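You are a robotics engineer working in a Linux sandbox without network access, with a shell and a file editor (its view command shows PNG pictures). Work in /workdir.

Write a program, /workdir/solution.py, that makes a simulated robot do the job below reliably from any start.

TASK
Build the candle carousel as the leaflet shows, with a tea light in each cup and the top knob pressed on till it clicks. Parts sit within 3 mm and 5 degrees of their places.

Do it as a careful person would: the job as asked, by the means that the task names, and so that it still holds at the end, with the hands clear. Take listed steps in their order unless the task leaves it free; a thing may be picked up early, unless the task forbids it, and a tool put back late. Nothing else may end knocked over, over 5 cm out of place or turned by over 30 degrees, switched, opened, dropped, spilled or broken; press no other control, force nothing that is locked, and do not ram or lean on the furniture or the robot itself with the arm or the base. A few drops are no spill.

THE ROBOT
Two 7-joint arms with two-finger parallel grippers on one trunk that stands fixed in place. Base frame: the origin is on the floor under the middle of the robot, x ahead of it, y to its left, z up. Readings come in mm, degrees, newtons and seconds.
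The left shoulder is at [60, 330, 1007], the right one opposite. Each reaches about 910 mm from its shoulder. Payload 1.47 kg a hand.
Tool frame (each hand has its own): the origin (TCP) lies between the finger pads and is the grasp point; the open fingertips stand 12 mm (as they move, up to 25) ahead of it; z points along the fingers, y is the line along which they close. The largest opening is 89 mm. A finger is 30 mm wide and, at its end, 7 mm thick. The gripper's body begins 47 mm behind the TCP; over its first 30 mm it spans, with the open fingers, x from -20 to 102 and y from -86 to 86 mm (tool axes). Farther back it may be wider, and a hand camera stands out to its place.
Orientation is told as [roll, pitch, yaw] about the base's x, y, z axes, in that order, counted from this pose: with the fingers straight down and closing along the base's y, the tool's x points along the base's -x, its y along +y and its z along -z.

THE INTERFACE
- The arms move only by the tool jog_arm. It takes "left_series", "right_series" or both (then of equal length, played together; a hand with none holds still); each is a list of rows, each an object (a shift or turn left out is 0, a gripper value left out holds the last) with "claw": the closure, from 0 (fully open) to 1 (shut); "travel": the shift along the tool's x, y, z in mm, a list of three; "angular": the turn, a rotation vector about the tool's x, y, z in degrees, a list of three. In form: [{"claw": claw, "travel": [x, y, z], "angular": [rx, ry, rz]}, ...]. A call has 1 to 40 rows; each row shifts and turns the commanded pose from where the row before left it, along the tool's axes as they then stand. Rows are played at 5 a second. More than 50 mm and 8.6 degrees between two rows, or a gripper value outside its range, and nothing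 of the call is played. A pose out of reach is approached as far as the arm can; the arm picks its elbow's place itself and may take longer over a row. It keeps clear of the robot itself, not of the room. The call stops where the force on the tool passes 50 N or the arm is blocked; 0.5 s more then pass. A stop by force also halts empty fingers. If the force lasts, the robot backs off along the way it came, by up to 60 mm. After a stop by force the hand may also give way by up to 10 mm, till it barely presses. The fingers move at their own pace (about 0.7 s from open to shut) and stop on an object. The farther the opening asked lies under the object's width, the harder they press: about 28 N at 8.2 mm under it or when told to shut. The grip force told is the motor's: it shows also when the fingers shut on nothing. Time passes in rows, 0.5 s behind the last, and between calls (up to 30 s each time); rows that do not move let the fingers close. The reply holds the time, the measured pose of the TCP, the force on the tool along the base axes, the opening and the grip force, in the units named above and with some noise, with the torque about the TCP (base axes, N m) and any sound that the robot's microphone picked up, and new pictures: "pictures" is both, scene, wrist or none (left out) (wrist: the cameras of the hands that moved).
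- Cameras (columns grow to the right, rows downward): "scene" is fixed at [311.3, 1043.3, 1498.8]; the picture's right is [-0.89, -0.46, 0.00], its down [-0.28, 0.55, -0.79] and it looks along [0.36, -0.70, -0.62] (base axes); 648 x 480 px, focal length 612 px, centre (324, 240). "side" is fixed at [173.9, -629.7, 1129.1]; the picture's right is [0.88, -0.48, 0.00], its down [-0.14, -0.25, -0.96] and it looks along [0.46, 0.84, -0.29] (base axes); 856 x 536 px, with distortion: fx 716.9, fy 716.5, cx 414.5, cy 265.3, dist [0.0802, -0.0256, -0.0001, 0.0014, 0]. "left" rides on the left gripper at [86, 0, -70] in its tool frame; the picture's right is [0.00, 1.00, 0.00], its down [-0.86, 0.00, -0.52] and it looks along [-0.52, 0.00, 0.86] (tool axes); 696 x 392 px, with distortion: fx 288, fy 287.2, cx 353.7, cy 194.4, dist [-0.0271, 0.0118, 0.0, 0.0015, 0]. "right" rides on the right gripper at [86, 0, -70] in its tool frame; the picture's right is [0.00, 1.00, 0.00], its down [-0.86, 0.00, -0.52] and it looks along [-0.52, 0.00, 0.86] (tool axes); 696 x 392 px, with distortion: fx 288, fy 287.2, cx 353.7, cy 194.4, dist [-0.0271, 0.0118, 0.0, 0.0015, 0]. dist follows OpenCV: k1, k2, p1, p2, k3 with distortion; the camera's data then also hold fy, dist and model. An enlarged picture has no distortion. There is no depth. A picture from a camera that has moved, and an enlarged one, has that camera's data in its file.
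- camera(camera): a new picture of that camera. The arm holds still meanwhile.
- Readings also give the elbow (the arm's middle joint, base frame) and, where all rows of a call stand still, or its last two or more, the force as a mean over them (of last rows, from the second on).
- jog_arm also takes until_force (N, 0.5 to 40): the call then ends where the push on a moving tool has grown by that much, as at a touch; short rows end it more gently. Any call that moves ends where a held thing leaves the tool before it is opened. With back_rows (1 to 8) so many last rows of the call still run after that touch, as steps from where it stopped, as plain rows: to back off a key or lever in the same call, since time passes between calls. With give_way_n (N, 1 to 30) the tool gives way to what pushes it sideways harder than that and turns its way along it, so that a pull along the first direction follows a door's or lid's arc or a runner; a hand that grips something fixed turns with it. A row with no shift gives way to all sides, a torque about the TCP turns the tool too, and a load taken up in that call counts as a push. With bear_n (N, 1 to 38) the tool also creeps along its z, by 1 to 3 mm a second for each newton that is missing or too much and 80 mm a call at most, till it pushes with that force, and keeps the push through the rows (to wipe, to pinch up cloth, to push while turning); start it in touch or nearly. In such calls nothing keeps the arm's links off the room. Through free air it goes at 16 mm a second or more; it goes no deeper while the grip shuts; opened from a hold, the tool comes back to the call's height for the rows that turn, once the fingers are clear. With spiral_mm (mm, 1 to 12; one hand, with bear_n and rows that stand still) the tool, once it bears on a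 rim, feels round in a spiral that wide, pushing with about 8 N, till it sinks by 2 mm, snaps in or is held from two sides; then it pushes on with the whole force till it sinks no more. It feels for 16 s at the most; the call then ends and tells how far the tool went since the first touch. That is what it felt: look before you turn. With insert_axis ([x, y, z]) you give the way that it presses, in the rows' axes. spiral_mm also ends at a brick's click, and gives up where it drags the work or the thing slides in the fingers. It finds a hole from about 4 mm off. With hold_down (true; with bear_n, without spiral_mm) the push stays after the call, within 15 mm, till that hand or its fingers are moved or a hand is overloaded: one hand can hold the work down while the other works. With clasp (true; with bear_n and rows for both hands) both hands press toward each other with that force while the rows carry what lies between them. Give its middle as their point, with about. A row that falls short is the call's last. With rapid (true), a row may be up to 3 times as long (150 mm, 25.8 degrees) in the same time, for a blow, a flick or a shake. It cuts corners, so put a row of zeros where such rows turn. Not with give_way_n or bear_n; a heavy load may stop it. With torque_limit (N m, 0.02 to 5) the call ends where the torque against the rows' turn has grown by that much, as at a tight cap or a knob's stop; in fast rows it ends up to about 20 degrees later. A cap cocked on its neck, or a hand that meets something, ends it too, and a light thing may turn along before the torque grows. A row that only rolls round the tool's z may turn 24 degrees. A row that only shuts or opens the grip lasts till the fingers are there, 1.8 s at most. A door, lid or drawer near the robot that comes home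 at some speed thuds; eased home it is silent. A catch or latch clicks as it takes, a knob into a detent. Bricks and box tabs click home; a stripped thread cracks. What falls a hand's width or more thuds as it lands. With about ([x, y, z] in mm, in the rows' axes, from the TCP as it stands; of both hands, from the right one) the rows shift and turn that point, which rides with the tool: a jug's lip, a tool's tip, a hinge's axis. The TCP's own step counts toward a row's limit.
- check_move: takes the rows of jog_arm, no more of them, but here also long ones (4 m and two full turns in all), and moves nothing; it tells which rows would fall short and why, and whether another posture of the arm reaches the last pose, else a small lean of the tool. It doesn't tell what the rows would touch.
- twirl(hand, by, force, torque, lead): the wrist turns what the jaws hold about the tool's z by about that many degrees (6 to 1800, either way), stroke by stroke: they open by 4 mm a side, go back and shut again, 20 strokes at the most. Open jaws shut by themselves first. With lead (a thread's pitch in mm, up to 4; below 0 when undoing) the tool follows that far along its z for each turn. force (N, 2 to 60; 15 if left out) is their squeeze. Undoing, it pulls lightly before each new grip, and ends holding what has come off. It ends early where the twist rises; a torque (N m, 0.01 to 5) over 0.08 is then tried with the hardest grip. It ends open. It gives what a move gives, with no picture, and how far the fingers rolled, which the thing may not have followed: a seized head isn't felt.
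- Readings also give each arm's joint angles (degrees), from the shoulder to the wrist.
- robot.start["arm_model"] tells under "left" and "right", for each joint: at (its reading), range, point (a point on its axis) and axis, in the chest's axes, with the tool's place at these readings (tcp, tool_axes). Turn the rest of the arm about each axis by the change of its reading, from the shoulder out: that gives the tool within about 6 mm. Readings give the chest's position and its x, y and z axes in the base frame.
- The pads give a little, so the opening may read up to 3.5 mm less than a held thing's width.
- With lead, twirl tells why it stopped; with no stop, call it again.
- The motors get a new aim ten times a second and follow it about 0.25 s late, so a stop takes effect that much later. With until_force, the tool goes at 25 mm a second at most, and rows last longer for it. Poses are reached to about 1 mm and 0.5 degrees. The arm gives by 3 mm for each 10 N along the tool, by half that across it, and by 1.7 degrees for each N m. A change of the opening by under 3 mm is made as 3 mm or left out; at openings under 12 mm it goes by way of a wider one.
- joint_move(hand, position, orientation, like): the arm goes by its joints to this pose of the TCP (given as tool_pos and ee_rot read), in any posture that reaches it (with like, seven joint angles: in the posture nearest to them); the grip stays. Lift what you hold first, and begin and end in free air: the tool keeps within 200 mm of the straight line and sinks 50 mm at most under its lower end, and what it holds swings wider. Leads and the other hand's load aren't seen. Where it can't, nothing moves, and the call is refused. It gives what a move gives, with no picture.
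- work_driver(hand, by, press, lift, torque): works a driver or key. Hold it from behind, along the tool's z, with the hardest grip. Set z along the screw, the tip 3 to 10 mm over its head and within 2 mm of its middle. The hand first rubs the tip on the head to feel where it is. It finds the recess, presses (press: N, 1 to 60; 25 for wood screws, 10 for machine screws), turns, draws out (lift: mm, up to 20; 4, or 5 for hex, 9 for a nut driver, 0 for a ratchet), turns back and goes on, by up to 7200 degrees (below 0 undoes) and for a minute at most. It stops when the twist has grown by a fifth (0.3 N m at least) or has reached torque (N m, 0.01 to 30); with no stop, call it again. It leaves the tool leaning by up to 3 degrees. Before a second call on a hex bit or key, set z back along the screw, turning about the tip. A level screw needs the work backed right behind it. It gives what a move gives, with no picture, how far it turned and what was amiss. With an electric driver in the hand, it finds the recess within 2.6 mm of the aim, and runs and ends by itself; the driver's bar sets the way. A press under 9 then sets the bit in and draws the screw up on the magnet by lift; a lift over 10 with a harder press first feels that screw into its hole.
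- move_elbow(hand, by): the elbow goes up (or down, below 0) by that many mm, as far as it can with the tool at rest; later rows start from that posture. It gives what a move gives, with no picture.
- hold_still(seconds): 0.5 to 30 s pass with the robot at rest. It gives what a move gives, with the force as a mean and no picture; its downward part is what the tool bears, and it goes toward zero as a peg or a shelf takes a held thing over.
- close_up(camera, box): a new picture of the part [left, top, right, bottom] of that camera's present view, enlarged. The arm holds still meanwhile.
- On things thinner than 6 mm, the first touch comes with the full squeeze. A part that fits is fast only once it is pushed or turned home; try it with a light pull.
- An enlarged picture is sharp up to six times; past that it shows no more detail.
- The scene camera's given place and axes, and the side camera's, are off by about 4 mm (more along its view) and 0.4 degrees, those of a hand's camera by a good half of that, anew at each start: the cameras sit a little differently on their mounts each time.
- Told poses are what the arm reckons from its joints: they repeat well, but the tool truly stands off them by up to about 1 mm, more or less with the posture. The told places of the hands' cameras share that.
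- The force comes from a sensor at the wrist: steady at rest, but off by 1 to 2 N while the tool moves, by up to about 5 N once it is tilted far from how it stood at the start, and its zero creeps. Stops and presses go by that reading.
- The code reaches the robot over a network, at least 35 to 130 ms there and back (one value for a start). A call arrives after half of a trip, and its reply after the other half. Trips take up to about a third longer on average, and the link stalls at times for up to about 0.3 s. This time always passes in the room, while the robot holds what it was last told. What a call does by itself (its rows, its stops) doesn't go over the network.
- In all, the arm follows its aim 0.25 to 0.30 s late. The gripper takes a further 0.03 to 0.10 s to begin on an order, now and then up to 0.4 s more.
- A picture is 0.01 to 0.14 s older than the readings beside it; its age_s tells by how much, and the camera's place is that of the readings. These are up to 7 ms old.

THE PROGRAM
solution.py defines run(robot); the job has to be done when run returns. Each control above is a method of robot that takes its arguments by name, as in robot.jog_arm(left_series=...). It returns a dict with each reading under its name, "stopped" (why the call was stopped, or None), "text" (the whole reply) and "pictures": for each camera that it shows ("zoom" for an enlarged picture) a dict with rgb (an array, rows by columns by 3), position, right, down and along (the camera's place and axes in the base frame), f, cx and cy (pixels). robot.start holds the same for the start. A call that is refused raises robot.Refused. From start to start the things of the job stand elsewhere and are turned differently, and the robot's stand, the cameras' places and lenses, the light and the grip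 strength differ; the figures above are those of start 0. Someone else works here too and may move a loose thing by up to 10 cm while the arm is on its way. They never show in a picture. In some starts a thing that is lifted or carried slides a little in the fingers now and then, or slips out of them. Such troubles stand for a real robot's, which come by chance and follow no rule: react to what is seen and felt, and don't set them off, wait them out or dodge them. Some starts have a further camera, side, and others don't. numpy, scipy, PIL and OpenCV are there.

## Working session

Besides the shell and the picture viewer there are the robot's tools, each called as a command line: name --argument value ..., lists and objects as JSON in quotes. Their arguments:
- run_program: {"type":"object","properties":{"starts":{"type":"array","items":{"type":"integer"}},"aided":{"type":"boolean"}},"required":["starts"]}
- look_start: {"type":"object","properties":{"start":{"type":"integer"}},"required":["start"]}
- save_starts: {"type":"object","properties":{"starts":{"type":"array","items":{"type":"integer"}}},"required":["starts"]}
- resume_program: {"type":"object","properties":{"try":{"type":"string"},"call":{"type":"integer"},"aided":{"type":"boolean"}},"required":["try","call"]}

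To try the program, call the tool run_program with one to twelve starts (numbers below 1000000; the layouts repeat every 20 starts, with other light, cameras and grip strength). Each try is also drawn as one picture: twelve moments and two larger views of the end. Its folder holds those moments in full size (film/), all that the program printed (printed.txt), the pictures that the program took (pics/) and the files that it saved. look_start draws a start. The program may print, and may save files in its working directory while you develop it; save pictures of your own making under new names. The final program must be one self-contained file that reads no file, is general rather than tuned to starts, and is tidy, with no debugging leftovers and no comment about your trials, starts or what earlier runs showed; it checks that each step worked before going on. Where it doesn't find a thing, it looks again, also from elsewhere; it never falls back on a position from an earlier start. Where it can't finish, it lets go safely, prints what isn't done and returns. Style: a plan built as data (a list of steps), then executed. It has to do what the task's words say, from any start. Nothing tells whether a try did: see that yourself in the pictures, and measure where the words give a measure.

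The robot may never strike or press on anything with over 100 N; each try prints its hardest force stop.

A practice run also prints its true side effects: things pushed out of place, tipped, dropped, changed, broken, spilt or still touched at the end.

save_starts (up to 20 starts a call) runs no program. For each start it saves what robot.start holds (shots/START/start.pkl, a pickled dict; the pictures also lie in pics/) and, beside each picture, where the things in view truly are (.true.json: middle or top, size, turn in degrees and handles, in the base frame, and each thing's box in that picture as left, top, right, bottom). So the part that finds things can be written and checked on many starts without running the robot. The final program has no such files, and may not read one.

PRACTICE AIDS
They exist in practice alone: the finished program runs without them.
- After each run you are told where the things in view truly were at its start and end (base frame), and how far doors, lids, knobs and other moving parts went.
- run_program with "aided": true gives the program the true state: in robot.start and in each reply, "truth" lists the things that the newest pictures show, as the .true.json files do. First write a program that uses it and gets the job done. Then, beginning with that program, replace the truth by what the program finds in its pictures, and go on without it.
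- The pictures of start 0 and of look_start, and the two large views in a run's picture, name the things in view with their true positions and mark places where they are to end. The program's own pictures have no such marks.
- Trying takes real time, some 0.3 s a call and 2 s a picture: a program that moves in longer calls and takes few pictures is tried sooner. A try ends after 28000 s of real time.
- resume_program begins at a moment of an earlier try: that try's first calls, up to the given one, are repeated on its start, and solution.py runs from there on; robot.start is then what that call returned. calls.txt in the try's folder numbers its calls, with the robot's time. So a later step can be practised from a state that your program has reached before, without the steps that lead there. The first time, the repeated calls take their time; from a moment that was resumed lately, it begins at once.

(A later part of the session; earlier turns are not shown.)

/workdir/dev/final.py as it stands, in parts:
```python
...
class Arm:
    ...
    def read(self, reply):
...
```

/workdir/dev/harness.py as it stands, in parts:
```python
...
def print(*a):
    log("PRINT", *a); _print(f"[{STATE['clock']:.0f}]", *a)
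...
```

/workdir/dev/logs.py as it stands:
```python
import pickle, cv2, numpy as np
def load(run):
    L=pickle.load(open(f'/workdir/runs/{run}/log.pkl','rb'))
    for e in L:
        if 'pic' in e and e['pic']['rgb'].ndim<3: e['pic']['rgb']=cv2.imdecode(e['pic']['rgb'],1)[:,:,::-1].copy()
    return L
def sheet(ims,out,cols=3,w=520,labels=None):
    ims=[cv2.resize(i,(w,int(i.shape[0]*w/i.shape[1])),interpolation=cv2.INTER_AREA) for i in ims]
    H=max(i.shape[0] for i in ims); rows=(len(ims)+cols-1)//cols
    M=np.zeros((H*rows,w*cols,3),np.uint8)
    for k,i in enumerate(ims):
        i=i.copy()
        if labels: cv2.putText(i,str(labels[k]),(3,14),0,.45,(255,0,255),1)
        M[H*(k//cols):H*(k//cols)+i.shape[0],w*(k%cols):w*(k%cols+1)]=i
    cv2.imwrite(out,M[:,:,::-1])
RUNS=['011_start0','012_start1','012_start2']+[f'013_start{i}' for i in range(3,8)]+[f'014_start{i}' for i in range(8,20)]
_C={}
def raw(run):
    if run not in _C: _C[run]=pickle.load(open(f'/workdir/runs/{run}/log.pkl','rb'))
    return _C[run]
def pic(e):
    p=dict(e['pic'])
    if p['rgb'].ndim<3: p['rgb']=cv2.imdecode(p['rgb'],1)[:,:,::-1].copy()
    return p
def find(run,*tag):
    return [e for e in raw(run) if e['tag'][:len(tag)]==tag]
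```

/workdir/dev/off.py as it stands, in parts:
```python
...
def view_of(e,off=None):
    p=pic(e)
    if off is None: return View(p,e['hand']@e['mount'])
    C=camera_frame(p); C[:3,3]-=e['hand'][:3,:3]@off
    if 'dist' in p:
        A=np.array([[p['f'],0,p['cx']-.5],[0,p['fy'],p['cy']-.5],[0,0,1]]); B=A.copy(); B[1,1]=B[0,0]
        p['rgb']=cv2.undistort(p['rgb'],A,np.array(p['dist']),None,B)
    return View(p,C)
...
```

View /workdir/runs/026_start75/film.png

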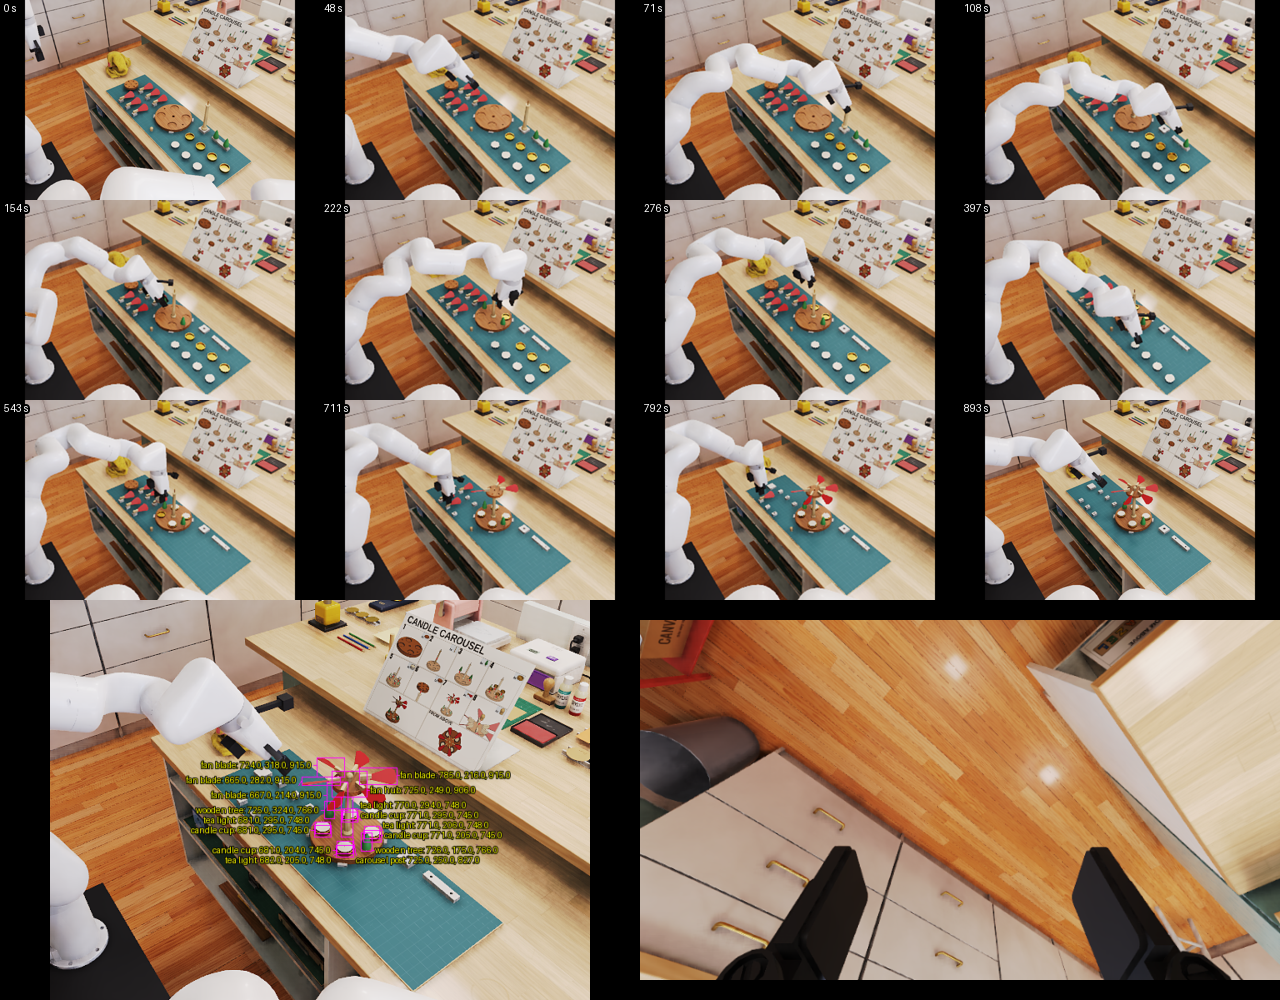

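```bash
cd /workdir/dev && cat inject.py; echo ------; cat exp_drop.py; echo ------; cat mkresume.py; echo -----; cat off.py; ls ../runs | tr '\n' ' '
```

```text
# ---- injected drops (experiment)
import zlib
DROP = {'rows': None}
_jog = Arm.jog
def jog(arm, rows, **k):
    n = DROP['rows']
    if n is not None and 'travel' in rows[0]:
        if n < len(rows):
            DROP['rows'] = None
            rows = rows[:n + 1]; rows[n] = dict(rows[n], claw=arm.closure(min(arm.width + 30, 88)))
            _jog(arm, rows + [{}], **k); log('DROPPED at', arm.pose[:3, 3]); arm.aim = arm.pose
            _jog(arm, [{'claw': arm.closure(88 if arm.width < 60 else 20)}]) if DROP.get('refit') else None
            return 'the held thing left the tool (injected)'
        DROP['rows'] = n - len(rows)
    return _jog(arm, rows, **k)
Arm.jog = jog
------
def _run(robot):
    b = Builder(robot); rng = np.random.default_rng(zlib.crc32(robot.start['pictures']['left']['rgb'].tobytes()))
    b.park(None); b.calibrate(None); b.survey(None)
    def drop(kind):
        seats = b.scene.free_seats(kind); seat = seats[rng.integers(len(seats))]
        part, tilt = b.choose(seat); b.pick(part, tilt)
        DROP['rows'] = int(rng.integers(0, 16))
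        try:
            b.approach(part, seat.pose, b.seat_space(seat))
            DROP['rows'] = 0; b.arm.move(shifted(b.arm.stance, up=1))
        except Setback as s: pass
        DROP['rows'] = None
        b.scene.remove(part); b.travel(b.lookouts[0]); b.arm.grip(FULL_OPENING); b.eye.view()
    plan = [(POST, 0), (TREE, 1), (TREE, 1), (CUP, 0), (CUP, 0), (CUP, 1), (CUP, 1), *[(LIGHT, 1)] * 4, (HUB, 0), *[(BLADE, 1)] * 6, (KNOB, 1)]
    for kind, d in plan:
        try:
            drop(kind) if d else b.fit(Step('fit', kind))
        except Exception as s:
            log('EXC', kind.name, repr(s)); DROP['rows'] = None
            try: b.empty_hand(); b.travel(b.lookouts[0])
            except Exception as s: log('EXC2', repr(s))
    b.travel(b.lookouts[0]); b.arm.grip(FULL_OPENING); b.eye.view(corners_of(slab(560, 830, -150, 650, 726, 726)))
------
"""mkresume.py RUN LOGINDEX [extra.py]: solution.py that restores the scene of that log entry and goes on with the plan."""
import sys,pickle,base64,subprocess,numpy as np
from logs import raw
run,i=sys.argv[1],int(sys.argv[2]); L=raw(run); e=L[i]
s0=pickle.load(open('/workdir/shots/0/start.pkl','rb'))
import glob,json,os
n=int(run.split('start')[1]); p=f'/workdir/shots/{n}/start.pkl'
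s=pickle.load(open(p,'rb'))
lens={k:v for k,v in s['pictures']['left'].items() if k!='rgb'}
data=dict(things=e['things'],mount=e['mount'],lens=lens,shape=s['pictures']['left']['rgb'].shape,start={k:s[k] for k in ('arm_model','chest position','chest axes','right_joint angles')})
subprocess.run(['./build.sh','dev'])
code=f'''
import base64
DATA = pickle.loads(base64.b64decode({base64.b64encode(pickle.dumps(data))!r}))
def restored(robot):
    r = dict(robot.hold_still(seconds=0.5)); r.update(DATA['start'])
    r['pictures'] = dict(left=dict(DATA['lens'], rgb=np.zeros(DATA['shape'], np.uint8))); robot.start = r
    b = _Builder(robot); b.eye.mount = DATA['mount']
    K = {{k.name: k for k in (BASE,) + LEAFLET}}
    b.scene[:] = [Thing(K.get(t[0]) or Kind('holder', 0, WHITE, (block(-11, 11, -11, 11, -12, 0),)), t[1]) for t in DATA['things']]
    for t, (n, p, h, s) in zip(b.scene, DATA['things']):
        t.host = b.arm if h == 'hand' else None if h is None else b.scene[h]
        if s is not None: t.seat = Seat(t.kind, t.host, s)
    b.park = b.calibrate = lambda step: None
    return b
_Builder, Builder = Builder, restored
'''
if len(sys.argv)>3: code+=open(sys.argv[3]).read()
open('/workdir/solution.py','a').write(code)
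print('call',e['n'])
-----
import os; os.environ['OMP_NUM_THREADS']='1'; os.environ['OPENBLAS_NUM_THREADS']='1'
from final import *; from logs import *; import time, sys
cv2.setNumThreads(1); np.set_printoptions(precision=2, suppress=True, linewidth=170)
K={k.name:k for k in (BASE,POST,TREE,CUP,LIGHT,HUB,BLADE,KNOB)}
OFF=pickle.load(open('/workdir/dev/off.pkl','rb'))
def camera_frame(picture):
    camera = frame(*picture["position"]); camera[:3, :3] = Rotation.from_matrix(np.c_[picture["right"], picture["down"], picture["along"]]).as_matrix(); return camera
def poses_of(e):
    T = e['things']
    def pose(i):
        name, place, host, seat = T[i]
        return place if host is None else (e['hand'] if host == 'hand' else pose(host)) @ place
    return [pose(i) for i in range(len(T))]
def view_of(e,off=None):
    p=pic(e)
    if off is None: return View(p,e['hand']@e['mount'])
    C=camera_frame(p); C[:3,3]-=e['hand'][:3,:3]@off
    if 'dist' in p:
        A=np.array([[p['f'],0,p['cx']-.5],[0,p['fy'],p['cy']-.5],[0,0,1]]); B=A.copy(); B[1,1]=B[0,0]
        p['rgb']=cv2.undistort(p['rgb'],A,np.array(p['dist']),None,B)
    return View(p,C)
def others_of(e,i,P=None):
    P=P or poses_of(e)
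    return [([Solid(corners_of(p)) for p in fingers(e['width'])],e['hand'])]+[(K[t[0]].body,P[k]) for k,t in enumerate(e['things']) if k!=i and t[0] in K]
def draw(view, solids, pose, others=(), s=2, im=None, crop=False, gamma=1):
    if im is None: im = cv2.resize((view.rgb**gamma*255).astype(np.uint8), None, fx=s, fy=s, interpolation=cv2.INTER_CUBIC)
    P, N, _ = view.outline(solids, pose, others)
    if not len(P): return im
    U = view.project(P); sup = view.support(view.edges,U[:,None], N[:,None])
    for u, q in zip((U + .5) * s - .5, sup):
        cv2.circle(im, tuple(np.round(u * 16).astype(int)), 12, (0, 0, 255) if q > .4 else (255, 0, 255), -1, cv2.LINE_AA, 4)
    if crop:
        lo = np.maximum((U.min(0) - 15) * s, 0).astype(int); hi = ((U.max(0) + 15) * s).astype(int)
        im = im[lo[1]:hi[1], lo[0]:hi[0]]
    return im
def shown(e):
    v=view_of(e)
    if 'after' not in e: return (v.rgb*255).astype(np.uint8)
    k=K[e['tag'][1]]
    return draw(v,k.body+k.marks+(k.peg if e['held'] else ()),e['after'],others_of(e,e['index']))
def show(run,ids,cols=3,w=600,out='/tmp/a.png'):
    L=raw(run); sheet([shown(L[i]) for i in ids],out,cols=cols,w=w,labels=[f"{i} {L[i]['tag']} {L[i].get('q') and round(float(L[i]['q']),2)}" for i in ids])
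class Dummy:
    start=pickle.load(open('/workdir/shots/0/start.pkl','rb'))
def builder_of(e):
    b=Builder(Dummy()); b.arm.pose=b.arm.aim=e['hand'].copy(); b.arm.width=e['width']
    b.scene[:]=[Thing(K.get(t[0]) or Kind('holder',0,WHITE,(block(-11,11,-11,11,-12,0),)),t[1]) for t in e['things']]
    for t,(n,p,h,s) in zip(b.scene,e['things']):
        t.host=b.arm if h=='hand' else None if h is None else b.scene[h]
        if s is not None: t.seat=Seat(t.kind,t.host,s)
    return b
002_start0 003_start0 004_start0 005_start0 006_start1 007_start0 008_start0 009_start2 010_start0 011_start0 012_start1 012_start2 013_start3 013_start4 013_start5 013_start6 013_start7 013_start8 014_start10 014_start11 014_start12 014_start13 014_start14 014_start15 014_start16 014_start17 014_start18 014_start19 014_start8 014_start9 015_start20 015_start21 016_start20 016_start22 017_start20 017_start21 017_start22 017_start23 017_start24 017_start25 018_start22 018_start26 018_start27 018_start28 018_start29 018_start30 018_start31 018_start32 018_start33 018_start34 018_start35 018_start36 019_start27 019_start34 019_start37 019_start38 019_start39 019_start40 019_start41 019_start42 019_start43 019_start44 019_start45 019_start46 020_start40 020_start41 020_start42 020_start43 020_start44 020_start45 021_start27 021_start47 021_start48 021_start49 021_start50 021_start51 021_start52 021_start53 021_start54 021_start55 021_start56 021_start57 023_start55 024_start55 025_start58 025_start59 025_start60 025_start61 025_start62 025_start63 025_start64 025_start65 025_start66 025_start67 025_start68 025_start69 026_start70 026_start71 026_start72 026_start73 026_start74 026_start75 
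```

```bash
cd /workdir/dev && grep -l -E "not seen in the hand|thud" ../runs/*/out.txt ../runs/*/printed.txt 2>/dev/null | tr '\n' ' '; echo; python summ.py 025 | grep -v PRINT | head -9
```

```text
../runs/017_start22/out.txt ../runs/020_start41/out.txt ../runs/020_start42/out.txt ../runs/020_start43/out.txt ../runs/020_start44/out.txt ../runs/020_start45/out.txt ../runs/025_start60/out.txt ../runs/025_start64/out.txt ../runs/013_start8/printed.txt 
025_start60 [ 843.4 #560]       HEARD thud
025_start60 [ 843.4 #560]       STOPPED stopped in row 5 (left hand): the held thing left the tool; the commanded pose is now the measured one
025_start64 [  80.7 #55]       STOPPED stopped in row 10 (left hand): the held thing left the tool; the commanded pose is now the measured one
025_start64 [  81.8 #56]       HEARD thud
post 11 jams 0 second 0 gap [0.2 0.5 0.9] []
tree 22 jams 0 second 2 gap [0.  0.6 1.4] [[5.8, 0.6], [5.5, 0.6]]
cup 44 jams 0 second 16 gap [-0.6  0.7  2.3] [[1.6, 1.6], [1.9, 1.6], [1.7, 1.7], [1.8, 0.3], [2.8, 1.4], [3.4, 2.0], [2.5, 2.2], [2.1, 2.1], [3.4, 1.9], [1.7, 1.6], [3.6, 2.0], [2.3, 2.3], [1.5, 1.5], [1.7, 1.4]]
tea light 44 jams 0 second 1 gap [0.  1.8 3.1] [[10.1, 1.9]]
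hub 11 jams 0 second 0 gap [-1.  -0.7 -0.1] []
```

```bash
cd /workdir/dev && grep -H -E "left the tool" ../runs/*/out.txt | cut -c1-150; for r in 020_start40 020_start41 020_start42 020_start43 020_start44 020_start45; do echo $r; grep -E "DROPPED" ../runs/$r/out.txt | wc -l; done; python - <<'E'
from off import *
ims=[];labs=[]
for r in ['020_start40','020_start41','020_start42','020_start43','020_start44','020_start45']:
    L=raw(r); e=L[-1]
    ims.append((view_of(e).rgb*255).astype(np.uint8)); labs.append(r)
sheet(ims,'/tmp/a.png',cols=2,w=800,labels=labs)
E
```

```text
../runs/014_start8/out.txt:SETBACK stopped in row 6 (left hand): the held thing left the tool; the commanded pose is now the measured one 352.6 [644.1
../runs/018_start36/out.txt:[ 466.0 #331]       STOPPED stopped in row 3 (left hand): the held thing left the tool; the commanded pose is now the meas
../runs/018_start36/out.txt:[ 466.0 #331] PRINT fit tea light 4: stopped in row 3 (left hand): the held thing left the tool; the commanded pose is now
../runs/019_start27/out.txt:[ 398.9 #264]       STOPPED stopped in row 3 (left hand): the held thing left the tool; the commanded pose is now the meas
../runs/019_start27/out.txt:[ 398.9 #264] PRINT fit tea light 2: stopped in row 3 (left hand): the held thing left the tool; the commanded pose is now
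../runs/021_start51/out.txt:[ 462.6 #316]       STOPPED stopped in row 1 (left hand): the held thing left the tool; the commanded pose is now the meas
../runs/021_start51/out.txt:[ 462.6 #316] PRINT fit tea light 3: stopped in row 1 (left hand): the held thing left the tool; the commanded pose is now
../runs/021_start56/out.txt:[ 506.1 #343]       STOPPED stopped in row 2 (left hand): the held thing left the tool; the commanded pose is now the meas
../runs/021_start56/out.txt:[ 506.1 #343] PRINT fit tea light 4: stopped in row 2 (left hand): the held thing left the tool; the commanded pose is now
../runs/025_start60/out.txt:[ 843.4 #560]       STOPPED stopped in row 5 (left hand): the held thing left the tool; the commanded pose is now the meas
../runs/025_start60/out.txt:[ 843.4 #560] PRINT fit knob 1: stopped in row 5 (left hand): the held thing left the tool; the commanded pose is now the 
../runs/025_start64/out.txt:[  80.7 #55]       STOPPED stopped in row 10 (left hand): the held thing left the tool; the commanded pose is now the meas
../runs/025_start64/out.txt:[  80.7 #55] PRINT fit post 1: stopped in row 10 (left hand): the held thing left the tool; the commanded pose is now the 
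020_start40
8
020_start41
8
020_start42
15
020_start43
15
020_start44
14
020_start45
14
```

View /tmp/a.png

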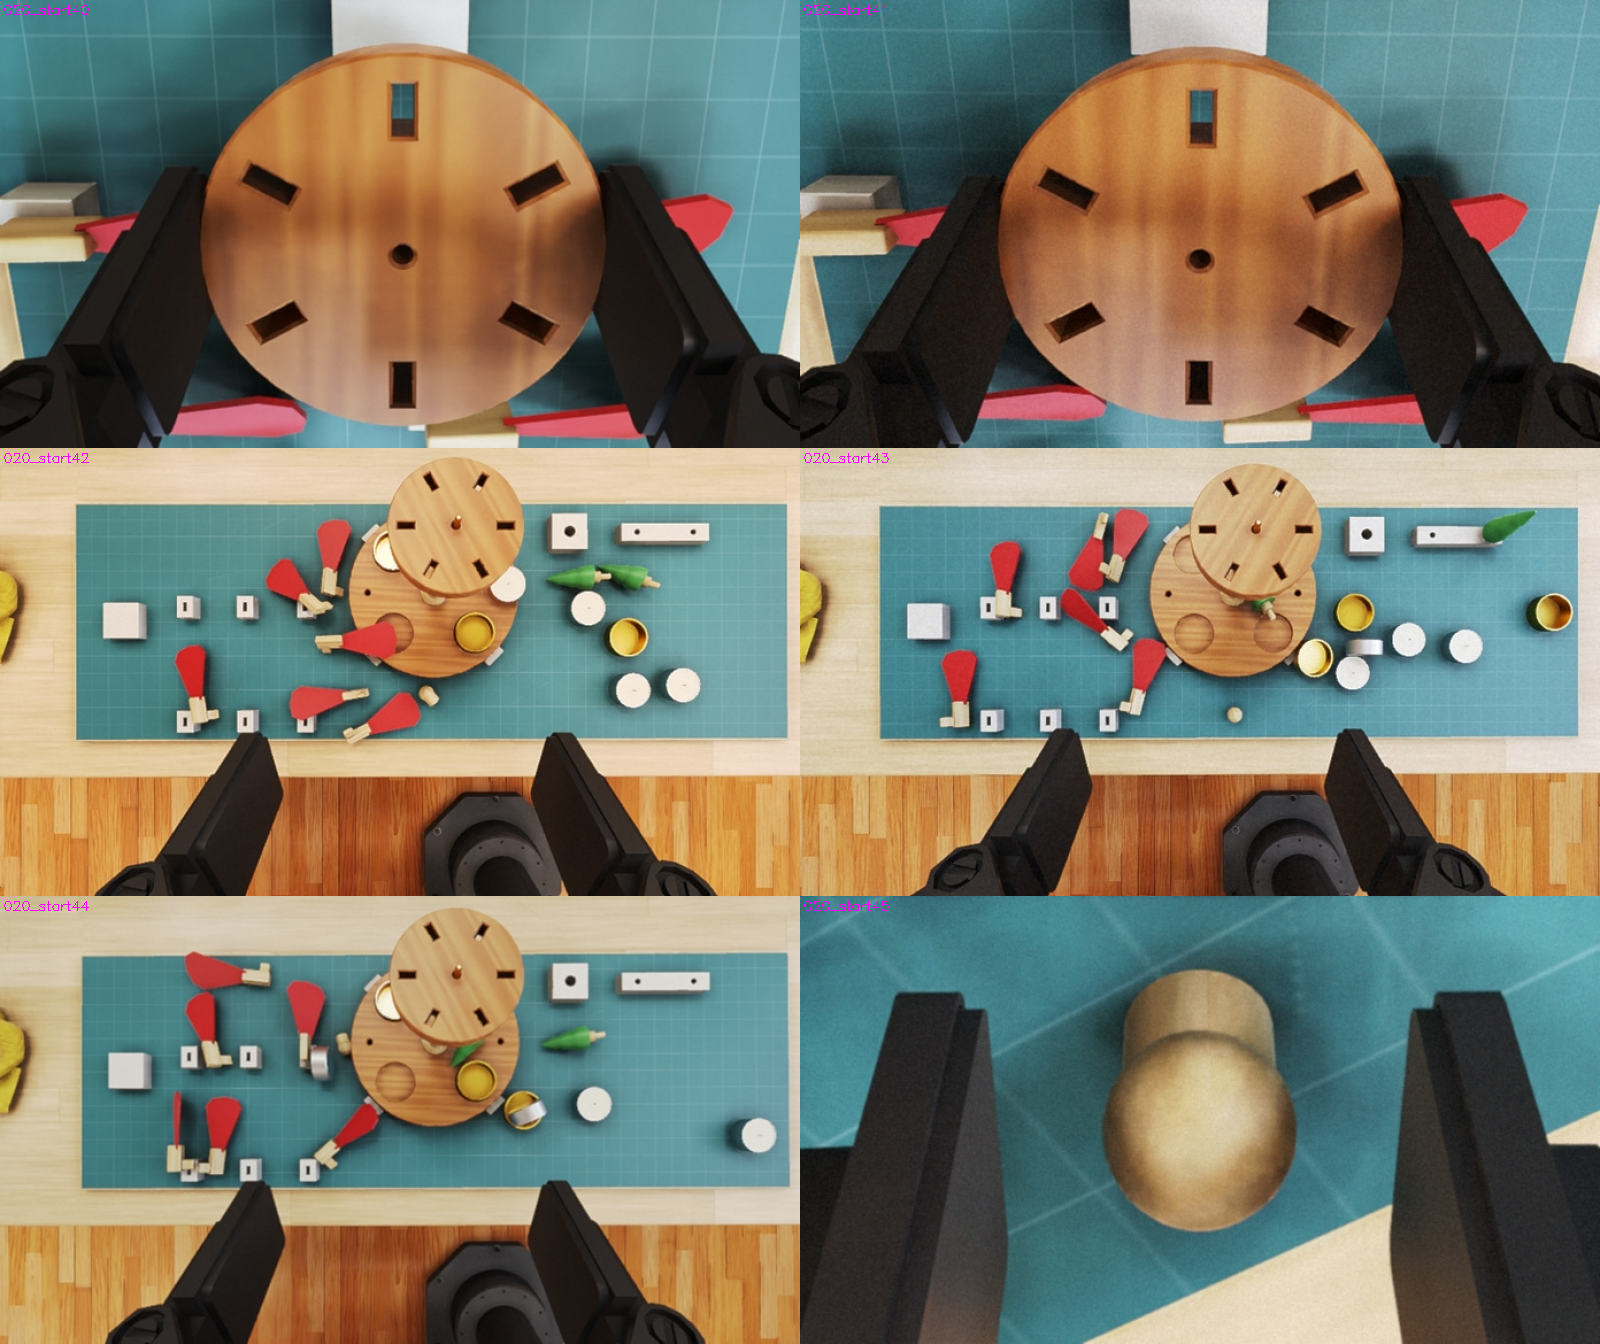

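```bash
cd /workdir/dev && mkdir -p keep/v26 && cp p?_*.py keep/v26/ && awk 'length>100 {print FILENAME":"FNR": "length": "$0}' p?_*.py; python - <<'E'
import ast,re,collections
src=open('final.py').read(); t=ast.parse(src)
names=collections.Counter(re.findall(r'[A-Za-z_]\w*',src))
for n in ast.walk(t):
    if isinstance(n,(ast.FunctionDef,ast.ClassDef)) and names[n.name]<2: print('unused def',n.name)
    if isinstance(n,ast.Name) and isinstance(n.ctx,ast.Store) and names[n.id]<2: print('unused name',n.id)
    if isinstance(n,ast.FunctionDef):
        loads={m.id for m in ast.walk(n) if isinstance(m,ast.Name) and isinstance(m.ctx,ast.Load)}
        for m in ast.walk(n):
            if isinstance(m,ast.Name) and isinstance(m.ctx,ast.Store) and m.id not in loads and m.id!='_': print('unused local',n.name,m.id)
        for a in n.args.args:
            if a.arg not in loads and a.arg!='self': print('unused arg',n.name,a.arg)
E
```

```text
p1_kit.py:103: 109:         self.points = start[edge] + self.steps * np.concatenate([np.arange(n) + 0.5 for n in count])[:, None]
p1_kit.py:201: 101: RED, GREEN, GOLD, WHITE = (-25, 12, 0.3, 1), (80, 155, 0.3, 1), (28, 64, 0.2, 1), (-180, 180, 0, 0.4)
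p1_kit.py:229: 102:            marks=(hole(2.3, 14), *(block(24.8, 35.2, -2.2, 2.2, 13.4, 14, yaw=yaw) for yaw in SLOTS)),
p1_kit.py:230: 102:            width=81, pad_low=-2, gape=8, tilts=(16, 12, 20, 8, 24, 4, 0), depth=24, peek=(-50, 0, 45),
p1_kit.py:232: 103: BLADE = Kind("blade", 6, RED, (Solid(apply(frame(z=8, roll=35), VANE)), block(-7.2, 22, -4, 4, 0, 14)),
p1_kit.py:321: 104:         return any(norm(seat.pose[:3, 3] - thing.position) < 20 for seat in self.free_seats(thing.kind))
p2_hand.py:30: 106:     corners = itertools.product((-12, 12), (-kind.width / 2, kind.width / 2), [4 - fingertip(kind.width)])
p2_hand.py:126: 101:                 node = end + np.r_[apply(frame(yaw=self.reach.bearing(end)), offset[:3]), offset[3:]]
p2_hand.py:132: 102:             offsets = chance.uniform((-140, -140, 0, -30, -6, 0), (40, 140, 200, 30, 20, 0), (200, 6))
p2_hand.py:145: 101:             cost = 80 + length * (1 + (self.ROOMY - room) ** 2 / 30) + self.TOLL * (room == 0).sum(1)
p2_hand.py:146: 102:             total, onward = dijkstra(np.where(room > 0, cost, 0), indices=1, return_predecessors=True)
p3_sight.py:33: 103:         return self.camera[:3, 3] + rays * (height - self.camera[2, 3]) / np.minimum(rays[:, 2:], -0.2)
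p3_sight.py:36: 103:         hue, saturation, value = cv2.split(cv2.cvtColor(cv2.blur(self.rgb, (3, 3)), cv2.COLOR_RGB2HSV))
p3_sight.py:51: 101:         edges = (slope ** 2).sum(2) / (cv2.GaussianBlur(strongest, (0, 0), 1.5) + self.FAINTEST ** 2)
p3_sight.py:71: 101:         chosen = np.unique(np.searchsorted(length, np.linspace(0, length[-1], most, endpoint=False)))
p3_sight.py:84: 103:             if (around.max(0) > pixels.min(0) - 9).all() and (around.min(0) < pixels.max(0) + 9).all():
p3_sight.py:111: 101:                 guesses = guesses[np.argsort((guesses ** 2).sum(1) / 2 - self.WEIGHT * support)[:30]]
p3_sight.py:131: 101:                 points, normals, share = self.outline(kind.body + kind.marks, pose, others, most=200)
p4_eye.py:19: 108:         camera[:3, :3] = Rotation.from_matrix(np.c_[lens["right"], lens["down"], lens["along"]]).as_matrix()
p4_eye.py:26: 106:         pixels = np.clip([[0, 0], whole.size] if points is None else whole.project(points), 0, whole.size)
p4_eye.py:91: 103:         supports = {part: self.measure(part, 2 if part.seat else None, in_sight=0.5) for part in parts}
p4_eye.py:124: 111:         grid = [np.arange(low - 60, high + 60, self.TILE) for low, high in zip(corners.min(0), corners.max(0))]
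p4_eye.py:126: 113:         return np.c_[places, np.where(norm(places - base.position[:2], axis=1) < BASE.prisms[0, 6], top, bottom)]
p4_eye.py:132: 108:         poses = [frame(x, y, z + kind.holder[2], yaw) for x, y, z in self.tiles(whole, mat) for yaw in yaws]
p4_eye.py:139: 108:             if len(candidates) > missing + 3 or (len(candidates) > missing and score < 0.6 * guesses[0][0]):
p4_eye.py:141: 105:             if all(norm(thing.middle - other.middle) > 20 for other in candidates + self.scene.of(kind)):
p5_job.py:68: 104:             placing = self.best_stance(kind, seat.pose, grip, self.seat_space(seat), kind.depth + 20)[0]
p5_job.py:87: 104:             stance = self.best_stance(kind, part.pose, grip, self.space(opening, [part]), kind.hover)[1]
p5_job.py:298: 111:                 print("Not done:", ", ".join(str(step) for step in PLAN[index:] if not builder.has_done(step)))
unused def run
unused arg park step
unused arg calibrate step
unused arg survey step
unused arg press step
unused arg withdraw step
unused def __str__
```

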